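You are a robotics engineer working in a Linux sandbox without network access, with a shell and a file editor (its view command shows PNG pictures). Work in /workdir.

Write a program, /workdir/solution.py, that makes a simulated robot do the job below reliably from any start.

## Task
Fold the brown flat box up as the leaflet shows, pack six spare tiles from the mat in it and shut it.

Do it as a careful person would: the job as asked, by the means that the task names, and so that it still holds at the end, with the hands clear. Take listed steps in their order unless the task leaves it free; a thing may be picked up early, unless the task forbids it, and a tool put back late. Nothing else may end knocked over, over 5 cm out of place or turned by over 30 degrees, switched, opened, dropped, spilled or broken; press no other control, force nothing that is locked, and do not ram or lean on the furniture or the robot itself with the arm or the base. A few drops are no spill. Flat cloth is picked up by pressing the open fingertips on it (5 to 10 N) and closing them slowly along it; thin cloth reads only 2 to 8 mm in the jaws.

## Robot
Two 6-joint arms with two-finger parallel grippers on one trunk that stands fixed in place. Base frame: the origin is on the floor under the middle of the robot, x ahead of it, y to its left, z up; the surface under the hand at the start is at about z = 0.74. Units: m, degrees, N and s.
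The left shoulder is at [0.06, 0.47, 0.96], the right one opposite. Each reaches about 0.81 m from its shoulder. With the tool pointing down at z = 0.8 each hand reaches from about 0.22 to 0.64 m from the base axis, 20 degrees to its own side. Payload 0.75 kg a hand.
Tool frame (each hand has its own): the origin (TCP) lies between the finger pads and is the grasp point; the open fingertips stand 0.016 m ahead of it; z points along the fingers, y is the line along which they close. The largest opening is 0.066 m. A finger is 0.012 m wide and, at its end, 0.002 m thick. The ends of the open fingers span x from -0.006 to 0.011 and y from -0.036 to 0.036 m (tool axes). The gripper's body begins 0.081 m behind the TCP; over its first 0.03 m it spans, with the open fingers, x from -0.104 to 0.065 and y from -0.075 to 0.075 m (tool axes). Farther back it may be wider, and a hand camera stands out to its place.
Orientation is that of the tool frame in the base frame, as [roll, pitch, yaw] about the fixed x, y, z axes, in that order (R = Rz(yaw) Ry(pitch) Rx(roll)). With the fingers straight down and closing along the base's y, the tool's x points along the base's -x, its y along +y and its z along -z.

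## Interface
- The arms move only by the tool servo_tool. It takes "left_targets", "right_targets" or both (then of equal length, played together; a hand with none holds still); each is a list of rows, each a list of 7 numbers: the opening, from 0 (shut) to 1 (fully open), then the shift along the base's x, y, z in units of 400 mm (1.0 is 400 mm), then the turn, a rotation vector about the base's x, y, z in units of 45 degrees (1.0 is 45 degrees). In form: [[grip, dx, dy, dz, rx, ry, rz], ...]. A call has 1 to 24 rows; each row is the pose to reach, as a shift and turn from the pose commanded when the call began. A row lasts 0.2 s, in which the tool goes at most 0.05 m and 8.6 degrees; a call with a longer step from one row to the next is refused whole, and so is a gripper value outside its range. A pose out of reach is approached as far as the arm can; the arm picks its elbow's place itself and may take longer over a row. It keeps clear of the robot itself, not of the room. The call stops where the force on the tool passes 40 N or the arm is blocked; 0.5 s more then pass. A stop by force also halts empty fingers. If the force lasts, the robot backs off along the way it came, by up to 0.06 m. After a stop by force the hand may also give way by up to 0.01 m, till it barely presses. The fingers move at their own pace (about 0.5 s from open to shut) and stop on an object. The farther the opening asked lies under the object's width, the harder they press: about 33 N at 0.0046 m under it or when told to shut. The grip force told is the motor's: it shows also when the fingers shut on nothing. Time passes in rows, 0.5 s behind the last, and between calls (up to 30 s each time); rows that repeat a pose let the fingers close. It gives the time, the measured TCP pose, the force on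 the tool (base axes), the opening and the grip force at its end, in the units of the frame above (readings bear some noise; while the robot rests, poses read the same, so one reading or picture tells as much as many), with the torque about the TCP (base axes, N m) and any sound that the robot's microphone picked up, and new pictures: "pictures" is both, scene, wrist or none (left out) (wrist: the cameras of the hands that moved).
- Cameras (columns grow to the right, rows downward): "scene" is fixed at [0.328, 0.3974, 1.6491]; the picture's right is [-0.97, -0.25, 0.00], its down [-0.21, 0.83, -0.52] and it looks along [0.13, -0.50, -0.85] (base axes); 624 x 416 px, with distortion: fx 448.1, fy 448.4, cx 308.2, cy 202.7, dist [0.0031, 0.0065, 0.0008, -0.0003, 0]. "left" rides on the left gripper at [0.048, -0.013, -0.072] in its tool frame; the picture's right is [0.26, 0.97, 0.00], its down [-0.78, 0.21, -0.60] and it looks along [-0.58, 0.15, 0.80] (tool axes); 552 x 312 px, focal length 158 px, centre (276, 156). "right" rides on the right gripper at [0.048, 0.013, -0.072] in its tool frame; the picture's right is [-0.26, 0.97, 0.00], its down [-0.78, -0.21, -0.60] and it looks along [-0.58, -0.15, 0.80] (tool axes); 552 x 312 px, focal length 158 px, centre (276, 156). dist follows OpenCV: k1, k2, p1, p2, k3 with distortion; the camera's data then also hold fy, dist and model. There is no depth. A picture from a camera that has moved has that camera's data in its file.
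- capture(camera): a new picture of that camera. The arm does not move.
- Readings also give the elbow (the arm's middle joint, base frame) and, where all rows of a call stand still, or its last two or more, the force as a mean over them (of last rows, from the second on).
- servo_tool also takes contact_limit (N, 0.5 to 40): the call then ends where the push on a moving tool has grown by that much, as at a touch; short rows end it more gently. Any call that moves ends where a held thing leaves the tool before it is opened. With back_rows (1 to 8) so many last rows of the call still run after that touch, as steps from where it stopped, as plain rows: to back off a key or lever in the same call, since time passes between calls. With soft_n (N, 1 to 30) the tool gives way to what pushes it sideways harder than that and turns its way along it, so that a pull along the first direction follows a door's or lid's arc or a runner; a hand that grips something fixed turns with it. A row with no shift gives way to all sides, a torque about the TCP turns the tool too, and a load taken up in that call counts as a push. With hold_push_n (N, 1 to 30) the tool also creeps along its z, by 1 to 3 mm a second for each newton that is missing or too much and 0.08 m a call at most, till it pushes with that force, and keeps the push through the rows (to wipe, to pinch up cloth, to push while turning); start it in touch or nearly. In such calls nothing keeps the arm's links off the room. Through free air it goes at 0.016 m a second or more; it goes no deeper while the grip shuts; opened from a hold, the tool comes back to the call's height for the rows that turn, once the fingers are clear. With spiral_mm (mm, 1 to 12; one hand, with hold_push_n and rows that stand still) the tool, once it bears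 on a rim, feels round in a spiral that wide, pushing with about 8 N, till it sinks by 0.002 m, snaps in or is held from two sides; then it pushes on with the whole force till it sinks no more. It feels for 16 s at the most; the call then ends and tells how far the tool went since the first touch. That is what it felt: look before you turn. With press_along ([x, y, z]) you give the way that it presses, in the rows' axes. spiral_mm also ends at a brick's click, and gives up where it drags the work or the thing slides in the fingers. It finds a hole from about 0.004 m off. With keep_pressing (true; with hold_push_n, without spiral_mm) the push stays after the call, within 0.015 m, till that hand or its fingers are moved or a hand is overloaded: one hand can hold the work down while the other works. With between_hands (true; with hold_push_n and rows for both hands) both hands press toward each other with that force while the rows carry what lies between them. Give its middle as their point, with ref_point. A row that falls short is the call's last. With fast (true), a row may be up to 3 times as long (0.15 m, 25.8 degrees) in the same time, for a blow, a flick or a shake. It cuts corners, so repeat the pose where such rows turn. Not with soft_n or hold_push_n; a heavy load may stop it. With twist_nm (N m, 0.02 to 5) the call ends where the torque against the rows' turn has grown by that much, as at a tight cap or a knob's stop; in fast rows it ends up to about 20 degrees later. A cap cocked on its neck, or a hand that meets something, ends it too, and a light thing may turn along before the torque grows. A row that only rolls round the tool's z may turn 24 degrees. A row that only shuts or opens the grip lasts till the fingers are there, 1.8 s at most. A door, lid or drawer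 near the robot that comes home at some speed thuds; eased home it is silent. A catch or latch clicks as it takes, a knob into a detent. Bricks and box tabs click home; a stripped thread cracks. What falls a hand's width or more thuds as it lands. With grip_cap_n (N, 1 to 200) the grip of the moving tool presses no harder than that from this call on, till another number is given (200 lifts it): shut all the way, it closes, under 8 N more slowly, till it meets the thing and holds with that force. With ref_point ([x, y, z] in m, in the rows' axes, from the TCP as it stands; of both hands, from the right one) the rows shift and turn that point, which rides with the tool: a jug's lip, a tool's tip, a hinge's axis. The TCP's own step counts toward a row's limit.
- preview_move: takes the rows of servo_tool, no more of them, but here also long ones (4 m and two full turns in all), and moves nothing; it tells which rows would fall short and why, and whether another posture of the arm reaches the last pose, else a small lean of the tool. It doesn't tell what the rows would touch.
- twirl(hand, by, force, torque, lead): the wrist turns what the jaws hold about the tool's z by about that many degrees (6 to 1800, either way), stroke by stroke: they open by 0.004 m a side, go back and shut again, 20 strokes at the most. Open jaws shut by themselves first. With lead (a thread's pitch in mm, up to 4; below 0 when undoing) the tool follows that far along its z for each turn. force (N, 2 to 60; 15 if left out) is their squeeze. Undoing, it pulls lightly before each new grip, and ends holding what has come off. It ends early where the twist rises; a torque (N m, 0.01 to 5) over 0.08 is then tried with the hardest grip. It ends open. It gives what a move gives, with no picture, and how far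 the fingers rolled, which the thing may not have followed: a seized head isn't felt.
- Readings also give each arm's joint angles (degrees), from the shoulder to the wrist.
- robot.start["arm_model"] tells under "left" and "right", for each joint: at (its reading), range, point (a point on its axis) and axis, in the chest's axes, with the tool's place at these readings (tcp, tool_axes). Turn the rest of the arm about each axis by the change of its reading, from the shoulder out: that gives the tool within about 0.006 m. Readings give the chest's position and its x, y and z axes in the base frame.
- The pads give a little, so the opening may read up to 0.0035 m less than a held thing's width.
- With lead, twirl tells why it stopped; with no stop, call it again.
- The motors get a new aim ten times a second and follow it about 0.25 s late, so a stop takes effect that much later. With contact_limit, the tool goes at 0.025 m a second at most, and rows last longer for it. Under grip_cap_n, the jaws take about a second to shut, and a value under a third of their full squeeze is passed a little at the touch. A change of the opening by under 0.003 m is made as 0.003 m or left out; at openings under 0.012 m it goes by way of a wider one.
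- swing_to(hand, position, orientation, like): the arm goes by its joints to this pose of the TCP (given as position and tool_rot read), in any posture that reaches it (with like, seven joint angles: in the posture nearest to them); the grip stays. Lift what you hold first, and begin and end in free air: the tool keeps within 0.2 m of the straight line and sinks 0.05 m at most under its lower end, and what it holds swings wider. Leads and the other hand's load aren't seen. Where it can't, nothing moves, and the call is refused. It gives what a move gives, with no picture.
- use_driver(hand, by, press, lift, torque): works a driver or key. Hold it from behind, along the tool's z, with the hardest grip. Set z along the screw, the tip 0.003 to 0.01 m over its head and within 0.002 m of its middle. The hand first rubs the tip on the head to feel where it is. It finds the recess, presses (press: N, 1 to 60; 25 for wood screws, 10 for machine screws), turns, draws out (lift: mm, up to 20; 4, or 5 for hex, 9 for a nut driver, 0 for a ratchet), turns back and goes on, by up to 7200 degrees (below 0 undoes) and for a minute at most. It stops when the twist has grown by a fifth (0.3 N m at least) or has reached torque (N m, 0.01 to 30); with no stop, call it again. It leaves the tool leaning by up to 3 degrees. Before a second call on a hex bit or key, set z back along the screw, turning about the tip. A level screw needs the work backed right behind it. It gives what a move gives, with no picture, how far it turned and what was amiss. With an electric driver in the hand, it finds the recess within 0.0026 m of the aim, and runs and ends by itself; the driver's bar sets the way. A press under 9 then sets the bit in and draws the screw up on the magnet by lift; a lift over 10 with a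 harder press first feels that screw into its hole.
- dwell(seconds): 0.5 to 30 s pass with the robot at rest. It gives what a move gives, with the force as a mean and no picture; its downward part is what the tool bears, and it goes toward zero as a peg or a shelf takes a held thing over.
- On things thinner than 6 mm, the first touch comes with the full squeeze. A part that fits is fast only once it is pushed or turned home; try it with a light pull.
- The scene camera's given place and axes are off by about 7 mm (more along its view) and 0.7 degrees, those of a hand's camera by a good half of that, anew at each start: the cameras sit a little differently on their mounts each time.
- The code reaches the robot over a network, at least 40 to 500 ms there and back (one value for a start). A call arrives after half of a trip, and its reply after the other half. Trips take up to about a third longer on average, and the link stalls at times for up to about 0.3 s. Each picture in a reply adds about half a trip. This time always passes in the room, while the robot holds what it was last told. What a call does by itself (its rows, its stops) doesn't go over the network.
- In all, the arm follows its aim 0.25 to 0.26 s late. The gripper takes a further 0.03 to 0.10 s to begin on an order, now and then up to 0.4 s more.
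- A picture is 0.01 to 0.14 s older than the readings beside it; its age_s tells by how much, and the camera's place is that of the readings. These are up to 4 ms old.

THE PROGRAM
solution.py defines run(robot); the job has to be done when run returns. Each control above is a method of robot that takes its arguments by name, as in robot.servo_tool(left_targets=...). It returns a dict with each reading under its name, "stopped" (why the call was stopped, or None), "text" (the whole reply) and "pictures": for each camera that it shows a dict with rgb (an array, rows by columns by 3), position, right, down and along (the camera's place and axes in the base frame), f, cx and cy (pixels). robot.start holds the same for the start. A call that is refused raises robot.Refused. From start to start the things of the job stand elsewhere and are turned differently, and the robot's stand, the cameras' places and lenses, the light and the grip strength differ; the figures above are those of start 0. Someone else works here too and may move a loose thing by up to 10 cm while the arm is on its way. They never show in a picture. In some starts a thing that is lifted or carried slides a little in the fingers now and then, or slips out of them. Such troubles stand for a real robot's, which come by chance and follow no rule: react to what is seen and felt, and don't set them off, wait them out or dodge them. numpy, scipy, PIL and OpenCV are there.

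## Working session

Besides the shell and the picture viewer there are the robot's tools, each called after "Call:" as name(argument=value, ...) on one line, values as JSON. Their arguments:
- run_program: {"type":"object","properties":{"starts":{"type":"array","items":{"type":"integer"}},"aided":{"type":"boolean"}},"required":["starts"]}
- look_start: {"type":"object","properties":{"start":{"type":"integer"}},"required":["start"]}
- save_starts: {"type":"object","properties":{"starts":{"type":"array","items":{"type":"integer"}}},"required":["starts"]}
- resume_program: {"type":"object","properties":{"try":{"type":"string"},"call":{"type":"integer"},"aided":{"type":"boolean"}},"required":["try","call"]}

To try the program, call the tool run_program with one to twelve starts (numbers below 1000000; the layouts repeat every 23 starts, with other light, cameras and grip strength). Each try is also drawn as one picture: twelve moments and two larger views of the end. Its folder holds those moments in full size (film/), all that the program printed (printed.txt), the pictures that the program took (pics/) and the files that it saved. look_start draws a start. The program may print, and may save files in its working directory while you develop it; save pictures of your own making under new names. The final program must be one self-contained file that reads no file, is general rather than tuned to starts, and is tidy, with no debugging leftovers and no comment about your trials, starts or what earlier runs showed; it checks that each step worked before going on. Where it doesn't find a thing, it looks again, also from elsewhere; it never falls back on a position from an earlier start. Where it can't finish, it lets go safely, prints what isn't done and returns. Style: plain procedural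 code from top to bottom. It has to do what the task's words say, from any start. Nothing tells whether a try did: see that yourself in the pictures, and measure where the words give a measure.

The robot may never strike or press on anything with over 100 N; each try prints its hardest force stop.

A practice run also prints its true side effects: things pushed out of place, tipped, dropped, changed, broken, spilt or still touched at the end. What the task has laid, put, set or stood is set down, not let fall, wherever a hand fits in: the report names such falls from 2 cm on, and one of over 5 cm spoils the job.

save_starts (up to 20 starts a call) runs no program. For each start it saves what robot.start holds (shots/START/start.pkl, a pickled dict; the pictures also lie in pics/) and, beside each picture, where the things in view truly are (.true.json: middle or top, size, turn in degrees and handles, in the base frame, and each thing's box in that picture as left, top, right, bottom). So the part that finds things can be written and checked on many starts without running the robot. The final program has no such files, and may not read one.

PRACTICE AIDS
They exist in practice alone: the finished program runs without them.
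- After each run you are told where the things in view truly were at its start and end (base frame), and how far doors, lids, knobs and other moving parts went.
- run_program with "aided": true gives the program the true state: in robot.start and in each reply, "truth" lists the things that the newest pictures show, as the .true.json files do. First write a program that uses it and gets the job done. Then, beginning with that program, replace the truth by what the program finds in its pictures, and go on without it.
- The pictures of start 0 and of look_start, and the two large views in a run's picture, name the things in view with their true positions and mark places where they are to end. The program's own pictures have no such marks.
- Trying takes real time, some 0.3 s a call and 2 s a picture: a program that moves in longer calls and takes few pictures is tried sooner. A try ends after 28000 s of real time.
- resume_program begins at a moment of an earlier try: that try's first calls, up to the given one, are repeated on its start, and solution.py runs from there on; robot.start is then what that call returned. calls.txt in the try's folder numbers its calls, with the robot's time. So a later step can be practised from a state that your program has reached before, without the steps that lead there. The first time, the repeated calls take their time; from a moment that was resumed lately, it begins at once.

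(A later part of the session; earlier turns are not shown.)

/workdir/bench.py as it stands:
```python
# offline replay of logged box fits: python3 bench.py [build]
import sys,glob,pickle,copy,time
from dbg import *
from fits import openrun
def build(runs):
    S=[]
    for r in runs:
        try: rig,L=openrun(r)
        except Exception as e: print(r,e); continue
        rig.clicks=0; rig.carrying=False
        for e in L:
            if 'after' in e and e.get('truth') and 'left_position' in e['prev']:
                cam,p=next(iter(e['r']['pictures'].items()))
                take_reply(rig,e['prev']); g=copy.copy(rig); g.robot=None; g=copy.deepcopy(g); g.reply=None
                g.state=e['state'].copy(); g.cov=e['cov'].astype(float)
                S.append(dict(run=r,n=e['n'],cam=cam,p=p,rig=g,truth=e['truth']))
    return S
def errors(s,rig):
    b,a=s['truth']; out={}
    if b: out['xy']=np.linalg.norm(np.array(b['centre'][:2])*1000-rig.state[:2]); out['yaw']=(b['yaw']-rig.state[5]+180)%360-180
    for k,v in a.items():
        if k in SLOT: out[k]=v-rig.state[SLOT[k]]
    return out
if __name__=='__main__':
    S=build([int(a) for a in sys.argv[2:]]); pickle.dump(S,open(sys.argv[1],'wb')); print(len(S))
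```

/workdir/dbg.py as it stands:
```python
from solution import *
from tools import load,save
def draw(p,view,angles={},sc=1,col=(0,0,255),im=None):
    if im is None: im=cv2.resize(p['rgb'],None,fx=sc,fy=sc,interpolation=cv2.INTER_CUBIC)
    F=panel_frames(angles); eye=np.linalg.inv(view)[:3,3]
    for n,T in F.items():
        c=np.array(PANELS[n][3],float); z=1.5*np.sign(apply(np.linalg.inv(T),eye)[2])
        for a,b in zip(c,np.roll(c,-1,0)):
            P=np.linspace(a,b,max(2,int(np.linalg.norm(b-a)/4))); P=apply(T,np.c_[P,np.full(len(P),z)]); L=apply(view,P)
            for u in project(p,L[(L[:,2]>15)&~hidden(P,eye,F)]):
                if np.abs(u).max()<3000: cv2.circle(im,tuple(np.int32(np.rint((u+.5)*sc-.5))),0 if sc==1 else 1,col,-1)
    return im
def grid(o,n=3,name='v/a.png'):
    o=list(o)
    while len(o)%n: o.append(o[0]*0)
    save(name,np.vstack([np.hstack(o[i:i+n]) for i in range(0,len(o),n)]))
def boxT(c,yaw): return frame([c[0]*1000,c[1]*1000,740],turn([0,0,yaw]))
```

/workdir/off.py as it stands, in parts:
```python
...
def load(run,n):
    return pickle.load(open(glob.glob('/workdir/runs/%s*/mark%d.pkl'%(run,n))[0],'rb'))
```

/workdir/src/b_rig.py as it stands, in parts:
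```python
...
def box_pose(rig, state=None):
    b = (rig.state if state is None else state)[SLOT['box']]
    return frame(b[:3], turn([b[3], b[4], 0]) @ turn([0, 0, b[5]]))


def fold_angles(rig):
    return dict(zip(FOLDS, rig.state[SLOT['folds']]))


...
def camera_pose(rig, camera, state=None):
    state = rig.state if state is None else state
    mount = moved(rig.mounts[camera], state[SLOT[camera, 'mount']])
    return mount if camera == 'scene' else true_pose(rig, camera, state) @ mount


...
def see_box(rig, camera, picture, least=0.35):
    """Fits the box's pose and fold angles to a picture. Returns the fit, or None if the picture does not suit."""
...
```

```bash
cd /workdir; cat > b2.py <<'EOF'
# python3 b2.py set run:n ...  draws fit (red) on pictures
from bench import *
S=pickle.load(open(sys.argv[1],'rb')); o=[]
for key in sys.argv[2:]:
    r,n=map(int,key.split(':')); s=[s for s in S if s['run']==r and s['n']==n][0]
    rig=copy.deepcopy(s['rig']); f=see_box(rig,s['cam'],s['p'],0)
    im=draw(s['p'],np.linalg.inv(camera_pose(rig,s['cam']))@box_pose(rig),fold_angles(rig),1)
    im=cv2.resize(im,(552,312)); cv2.putText(im,key,(3,18),0,.6,(0,0,255),2); o.append(im)
grid(o,3)
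EOF
python3 b2.py set1.pkl 53:23 53:71 53:118 53:151 54:128 54:145 53:226 54:251 55:335 56:340 56:366 70:565
```

```text
(no output)
```

View /workdir/v/a.png

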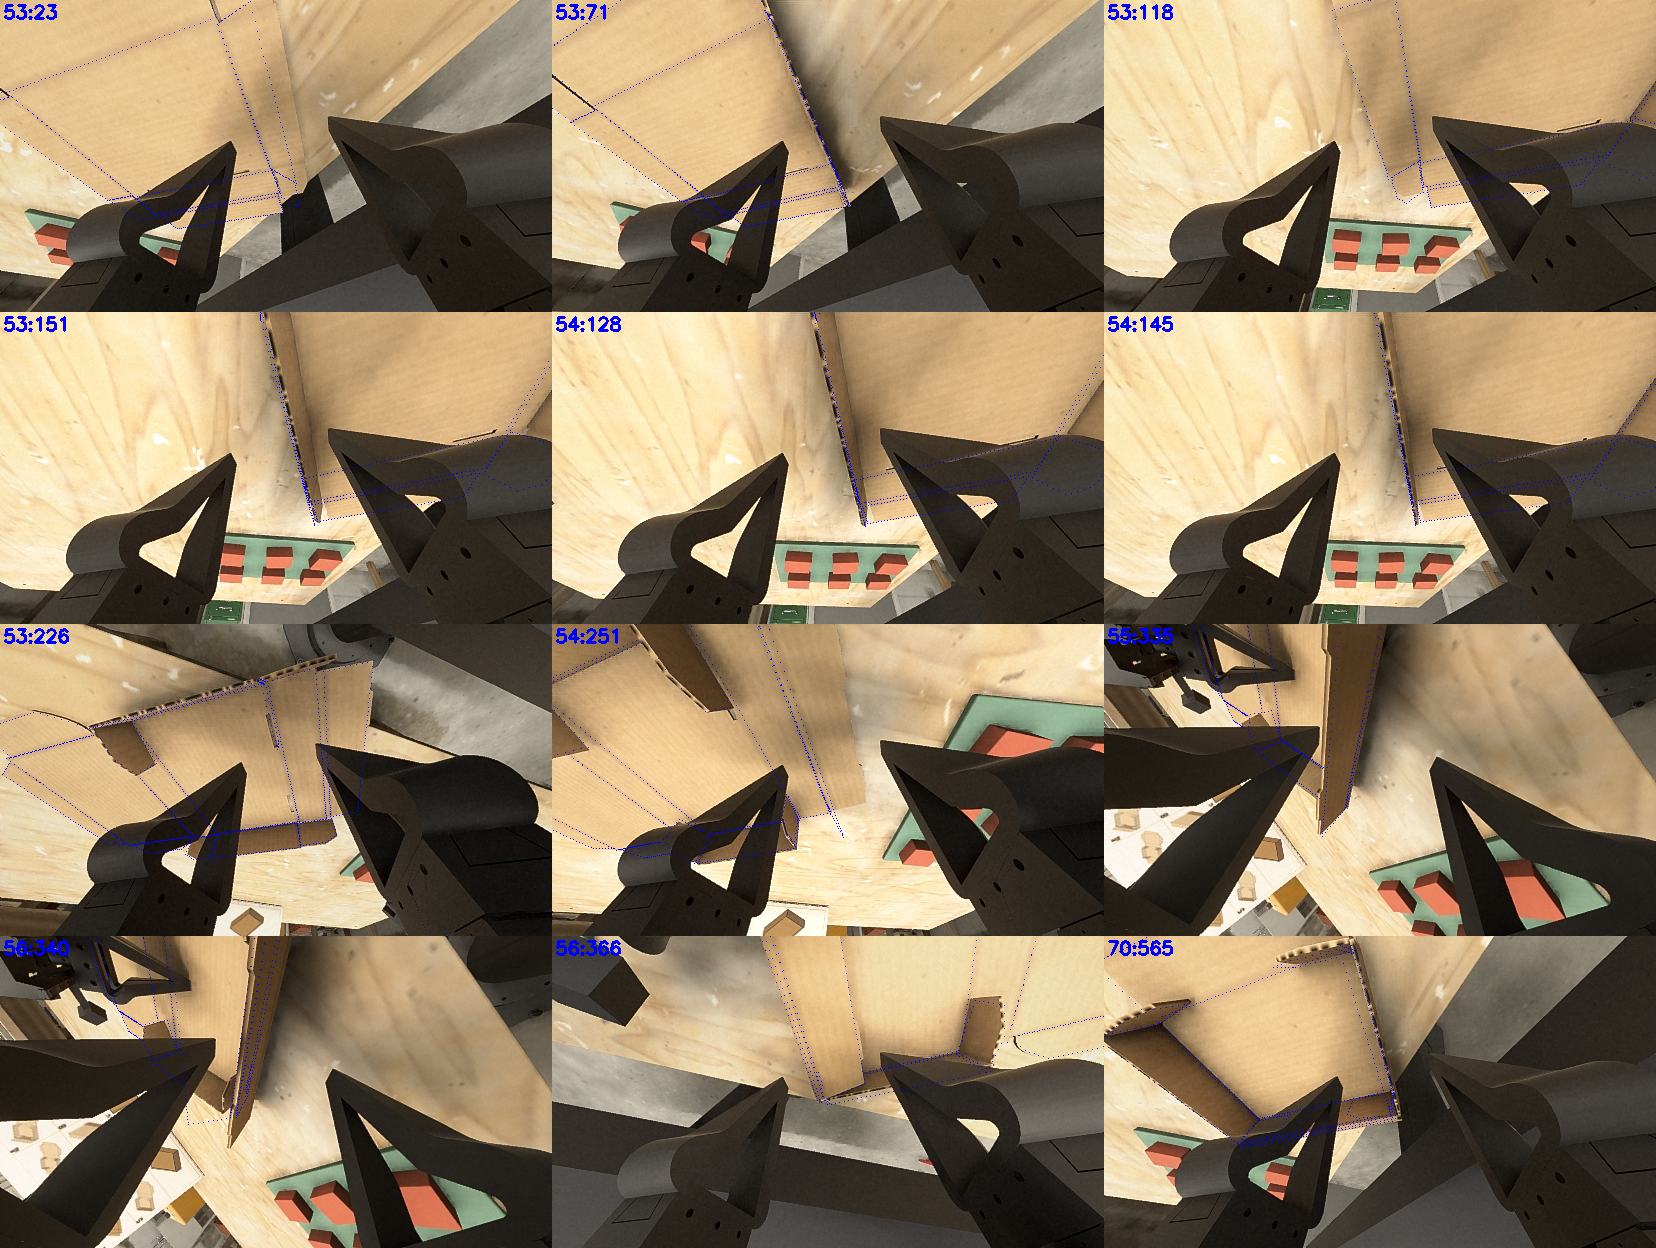

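```bash
cd /workdir; ls; wc -l src/*.py
```

```text
__pycache__
b1.py
b2.py
bench.py
c_job_old.py
d5.pkl
dbg.py
exp.py
exp_main.py
exp_ratchet.py
fits.py
geo0.py
kin.py
lib0.py
mk.sh
model0.py
off.py
pics
runs
scan.py
scan2.py
scan3.py
scan4.py
scan5.py
scan6.py
set1.pkl
sheet.py
shots
solution.py
src
src_bak_071
start0
t1.py
t10.py
t11.py
t2.py
t3.py
t4.py
t5.py
t6.py
t7.py
t8.py
t9.py
tools.py
v
vis.py
  256 src/a_vis.py
  490 src/b_rig.py
  392 src/c_job.py
  151 src/d_tiles.py
   83 src/dev.py
  150 src/e_lid.py
 1522 total
```

```bash
cd /workdir; cat src/a_vis.py
```

```text
import cv2
import numpy as np
from scipy.ndimage import gaussian_filter1d
from scipy.spatial.transform import Rotation

MM = 0.001
THICK = 3.0


def turn(vector):
    return Rotation.from_rotvec(np.radians(vector)).as_matrix()


def frame(place=(0, 0, 0), axes=None):
    T = np.eye(4)
    T[:3, 3] = place
    if axes is not None:
        T[:3, :3] = axes
    return T


def apply(T, points):
    return np.asarray(points) @ T[:3, :3].T + T[:3, 3]


def mirrored(half):
    return half + [(-x, y) for x, y in half[::-1]]


# name: parent, hinge point, hinge axis, outline (mm, on the flat blank)
PANELS = {
    'base': (None, None, None, mirrored([(101.5, -74), (101.5, 74)])),
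    'front': ('base', (0, -74), (-1, 0), mirrored([(101.5, -117.2), (101.5, -74)])),
    'rim': ('front', (0, -117.2), (-1, 0), mirrored([(97.5, -124), (97.5, -117.2)])),
    'inner': ('rim', (0, -124), (-1, 0), mirrored([(95.5, -165), (97.5, -124)])),
    'back': ('base', (0, 74), (1, 0), mirrored([(101.5, 74), (101.5, 117.3)])),
    'lid': ('back', (0, 117.3), (1, 0), mirrored([(96.9, 117.3), (96.9, 255.3)])),
    'tuck': ('lid', (0, 255.3), (1, 0), mirrored([(93, 255.3), (81, 289.5)])),
}
for _s, _n in ((1, 'R'), (-1, 'L')):
    for _k, _p, _at, _ax, _o in (
            ('side', 'base', (101.5, 0), (0, -_s), [(101.5, -70.7), (145, -70.7), (145, 70.7), (101.5, 70.7)]),
            ('fear', 'side' + _n, (124, -70.7), (-1, 0), [(104.7, -125), (133, -125), (142, -107), (142, -70.7), (104.7, -70.7)]),
            ('bear', 'side' + _n, (124, 70.7), (1, 0), [(105, 70.7), (143.5, 70.7), (143.5, 101), (133, 120.5), (105, 120.5)]),
            ('wing', 'lid', (96.9, 186), (0, -_s), [(96.9, 123), (105, 126.5), (115, 137), (124.5, 152), (130, 163), (130, 235), (96.9, 249)])):
        PANELS[_k + _n] = (_p, (_s * _at[0], _at[1]), _ax, [(_s * x, y) for x, y in _o][::_s])
NAMES = list(PANELS)


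def panel_frames(angles):
    """Each panel's frame in the box frame (mm; origin on the table under the middle of the base)."""
    out = {}
    for name, (parent, at, axis, _) in PANELS.items():
        if parent is None:
            out[name] = frame((0, 0, THICK / 2))
        else:
            R = turn(np.array([*axis, 0.0]) * angles.get(name, 0.0))
            out[name] = out[parent] @ frame(np.array([*at, 0]) - R @ [*at, 0], R)
    return out


def on_hinge(name, point):
    parent, at, axis, outline = PANELS[name]
    if parent is None:
        return False
    along = np.array(outline) @ axis
    off = (np.array(outline) - at) @ (axis[1], -axis[0])
    span = along[np.abs(off) < 0.1]
    return abs((point - at) @ (axis[1], -axis[0])) < 0.1 and span.min() <= point @ axis <= span.max()


def build_pieces(length=14.0):
    rows = []
    for index, (name, (parent, at, axis, outline)) in enumerate(PANELS.items()):
        corners = np.array(outline, float)
        for a, b in zip(corners, np.roll(corners, -1, 0)):
            size = np.linalg.norm(b - a)
            count = int(round(size / length))
            for k in range(count):
                middle = a + (b - a) * (k + 0.5) / count
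                if any(on_hinge(c, middle) for c in PANELS if PANELS[c][0] == name):
                    continue
                way = (b - a) / size
                rows.append([index, on_hinge(name, middle), *middle, *way, 0.4 * size / count])
    return np.array(rows)


PIECES = build_pieces()


def project(picture, local):
    """Pixels of points given in the camera's frame."""
    depth = np.maximum(local[..., 2], 1e-3)
    x, y = local[..., 0] / depth, local[..., 1] / depth
    if picture.get('dist') is not None:
        k1, k2, p1, p2, k3 = picture['dist']
        r = np.minimum(x * x + y * y, 2.0)
        s = 1 + k1 * r + k2 * r * r + k3 * r ** 3
        x, y = x * s + 2 * p1 * x * y + p2 * (r + 2 * x * x), y * s + p1 * (r + 2 * y * y) + 2 * p2 * x * y
    return np.stack([picture['cx'] + picture['f'] * x, picture['cy'] + picture.get('fy', picture['f']) * y], -1) - 0.5


def camera_frame(picture):
    axes = Rotation.from_matrix(np.c_[picture['right'], picture['down'], picture['along']]).as_matrix()
    return frame(np.array(picture['position']) / MM, axes)


def clear_of_robot(picture):
    """Where the picture shows something other than the black robot."""
    soft = cv2.GaussianBlur(picture['rgb'].astype(np.float32), (0, 0), 1.2) + 3
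    grey, warmth = soft.mean(2), np.log(soft[..., 0] / soft[..., 2])
    dark = (grey < 0.45 * np.percentile(grey, 85)) & (warmth < min(np.median(warmth[grey < np.percentile(grey, 12)]), 0.45) + 0.2)
    block = np.ones((7, 7), np.uint8)
    return cv2.dilate(cv2.morphologyEx(dark.astype(np.uint8), cv2.MORPH_OPEN, block), block) == 0


def redness(picture):
    """About 0.45 on tiles, -0.3 on the mat and 0 elsewhere; then where the picture is clear of the robot."""
    L = np.log(cv2.GaussianBlur(picture['rgb'].astype(np.float32), (0, 0), 0.8) + 12)
    red, clear = L[..., 0] - 1.5 * L[..., 1] + 0.5 * L[..., 2], clear_of_robot(picture)
    return np.dstack([red - np.median(red[clear]), clear]).astype(np.float32)


def prepare(picture):
    """Log colours, then where neither the robot nor a tile is in the way."""
    red = redness(picture)
    tiles = cv2.morphologyEx((red[..., 0] > 0.25).astype(np.uint8), cv2.MORPH_OPEN, np.ones((3, 3), np.uint8))
    return np.dstack([np.log(picture['rgb'] + 10.0), red[..., 1] * (cv2.dilate(tiles, np.ones((7, 7), np.uint8)) == 0)]).astype(np.float32)


def hidden(points, eye, frames):
    """Which points (box frame) lie behind a panel as seen from the eye."""
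    out = np.zeros(len(points), bool)
    for name, T in frames.items():
        back = np.linalg.inv(T)
        p, e = apply(back, points), apply(back, eye)
        crossing = (p[:, 2] * e[2] < 0) & (np.abs(p[:, 2]) > 2.2)
        hit = p[:, :2] + (e[:2] - p[:, :2]) * (p[:, 2] / np.where(crossing, p[:, 2] - e[2], 1))[:, None]
        corners = np.array(PANELS[name][3], float)
        ways = np.roll(corners, -1, 0) - corners
        ways /= np.linalg.norm(ways, axis=1)[:, None]
        inside = ways[:, 0] * (hit[:, None, 1] - corners[:, 1]) - ways[:, 1] * (hit[:, None, 0] - corners[:, 0])
        out |= crossing & (inside > -2).all(1)
    return out


def line_evidence(picture, image, view, angles, reach):
    """For each visible piece of a crease or edge: how much the picture looks like it, at offsets across it."""
    frames = panel_frames(angles)
    eye = np.linalg.inv(view)[:3, 3]
    index = PIECES[:, 0].astype(int)
    T = np.array([frames[n] for n in NAMES])[index]
    crease = PIECES[:, 1] > 0
    zeros = np.zeros(len(PIECES))
    flat = np.c_[PIECES[:, 2:4], zeros]
    middle = np.einsum('nij,nj->ni', T[:, :3, :3], flat) + T[:, :3, 3]
    way = np.einsum('nij,nj->ni', T[:, :3, :2], PIECES[:, 4:6])
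    up = T[:, :3, 2]
    outward = np.cross(way, up)
    sight = eye - middle
    distance = np.linalg.norm(sight, axis=1)
    sight /= distance[:, None]
    facing = np.sign((sight * up).sum(1))
    pixels = lambda p: project(picture, apply(view, p))
    centre = pixels(middle)
    along = pixels(middle + way) - centre
    across = along[:, ::-1] * (1, -1) / np.maximum(np.linalg.norm(along, axis=1), 1e-9)[:, None]
    spread = ((pixels(middle + outward) - centre) * across).sum(1)
    across *= np.where(spread < 0, -1, 1)[:, None]
    spread = np.abs(spread)
    rim = np.abs(((pixels(middle + up) - centre) * across).sum(1)) * THICK * ((sight * outward).sum(1) > 0)
    band = ~crease & (rim > 0.8)
    flat[:, 2] = np.where(band, 0, facing * THICK / 2)
    middle = middle + up * flat[:, 2:]
    centre = pixels(middle)
    depth = apply(view, middle)[:, 2]
    height, width = image.shape[:2]
    keep = ((depth > 15) & (centre[:, 0] > 3) & (centre[:, 0] < width - 4) & (centre[:, 1] > 3) & (centre[:, 1] < height - 4)
            & ~hidden(middle, eye, frames) & (band | (spread > 0.25)))
    step = np.maximum(0.5, 0.5 * picture['f'] / np.maximum(depth, 15))
    half = int(reach / 0.5) + 12
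    offsets = np.arange(-half, half + 1)
    grid = (centre[keep, None, None] + along[keep, None, None] * (PIECES[keep, 6, None] * np.linspace(-1, 1, 9))[:, None, :, None]
            + across[keep, None, None] * (step[keep, None] * offsets)[:, :, None, None]).astype(np.float32)
    if not keep.any():
        return None
    strips = cv2.remap(image, grid.reshape(len(grid), -1, 2), None, cv2.INTER_LINEAR).reshape(len(grid), -1, 9, 4).mean(2)
    scores = []
    for strip, is_crease, is_band, px, wide, thick in zip(strips, crease[keep], band[keep], step[keep], spread[keep], rim[keep]):
        grey = strip[:, :3].mean(1)
        if is_crease:
            sigma = max(1.9 * wide, 1.0) / px
            score = gaussian_filter1d(grey, sigma, order=2, truncate=6) * sigma ** 2 / 0.02
        elif is_band:
            sigma = max(0.5 * thick, 0.8) / px
            score = gaussian_filter1d(grey, sigma, order=2, truncate=6) * sigma ** 2 / 0.08
        else:
            sigma = max(0.9 / px, 1.0)
            score = np.linalg.norm(gaussian_filter1d(strip[:, :3], sigma, axis=0, order=1), axis=1) * sigma / 0.08
        seen = cv2.erode(strip[:, 3:], np.ones((2 * int(2 * sigma) + 1, 1), np.uint8))[:, 0] > 0.99
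        score = np.maximum(score, 0)
        scores.append(np.where(seen, score / np.sqrt(1 + score ** 2), np.nan))
    return dict(index=index[keep], flat=flat[keep], centre=centre[keep], across=across[keep], step=step[keep],
                score=np.array(scores), offsets=offsets, crease=crease[keep], band=band[keep])


def piece_offsets(picture, view, angles, found):
    frames = panel_frames(angles)
    T = np.array([view @ frames[n] for n in NAMES])[found['index']]
    local = np.einsum('nij,nj->ni', T[:, :3, :3], found['flat']) + T[:, :3, 3]
    return ((project(picture, local) - found['centre']) * found['across']).sum(1) / found['step']


def fit_lines(picture, image, model, covariance, reach=24.0):
    """The parameters (prior: zero mean, this covariance) at which model(parameters) = (view, angles) suits the picture best."""
    count = len(covariance)
    prior = np.linalg.inv(covariance)
    x = np.zeros(count)
    rng = np.random.default_rng(0)
    for stage, span in enumerate((reach, min(reach, 10.0), 4.0)):
        found = line_evidence(picture, image, *model(x), span)
        if found is None:
            return None
        steps = 0.02 * np.sqrt(np.diag(covariance))
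        J = np.array([piece_offsets(picture, *model(x + e), found) / e.sum() for e in np.diag(steps)]).T
        offsets, seen = found['offsets'], ~np.isnan(found['score'])
        score = np.where(seen, found['score'], 0.15)
        rows = np.arange(len(J))
        tries = np.zeros((1, count))
        for blur in ((7, 5, 3, 2), (4, 2.5, 1.5), (1.5, 1))[stage]:
            smooth = gaussian_filter1d(score, blur, axis=1, mode='constant', cval=0.15)
            smooth = smooth - gaussian_filter1d(score, 3 * blur + 4, axis=1, mode='constant', cval=0.15) * 0.7
            local = np.linalg.inv(prior + J.T @ J / len(J) * count / (2.0 * blur) ** 2)
            if stage == 0 and len(tries) == 1:
                tries = rng.multivariate_normal(-x, 1.5 * covariance, 4000)
            for _ in range(3):
                tries = np.vstack([tries, tries[rng.integers(len(tries), size=1200)]
                                   + rng.multivariate_normal(np.zeros(count), local, 1200) * rng.uniform(0.2, 1, (1200, 1))])
                at = np.clip(np.rint(tries @ J.T).astype(int) - offsets[0], 0, len(offsets) - 1)
                value = smooth[rows, at].sum(1) - 0.12 * np.einsum('ni,ij,nj->n', tries + x, prior, tries + x)
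                tries = tries[np.argsort(-value)[:40 if stage == 0 else 12]]
        dx = tries[0]
        if stage == 2:
            for width in (3, 2.5, 2, 2):
                belief = np.where(seen, score, 0) ** 4 * np.exp(-0.5 * ((offsets - (J @ dx)[:, None]) / width) ** 2)
                mass = belief.sum(1)
                peak = (belief * offsets).sum(1) / (mass + 1e-9)
                weight = mass / (mass + 0.15) / 1.5 ** 2
                information = (J.T * weight) @ J
                dx = np.linalg.solve(prior + information, (J.T * weight) @ peak - prior @ x)
        x = x + dx
    at = np.clip(np.rint(J @ dx).astype(int) - offsets[0], 0, len(offsets) - 1)
    usable = seen[rows, at]
    return dict(x=x, information=information, spread=np.linalg.inv(prior + information), used=int(usable.sum()),
                quality=float(score[rows, at][usable].mean()) if usable.any() else 0.0, found=found, hit=np.where(usable, score[rows, at], np.nan),
                residual=(peak - J @ dx), weight=weight)
```

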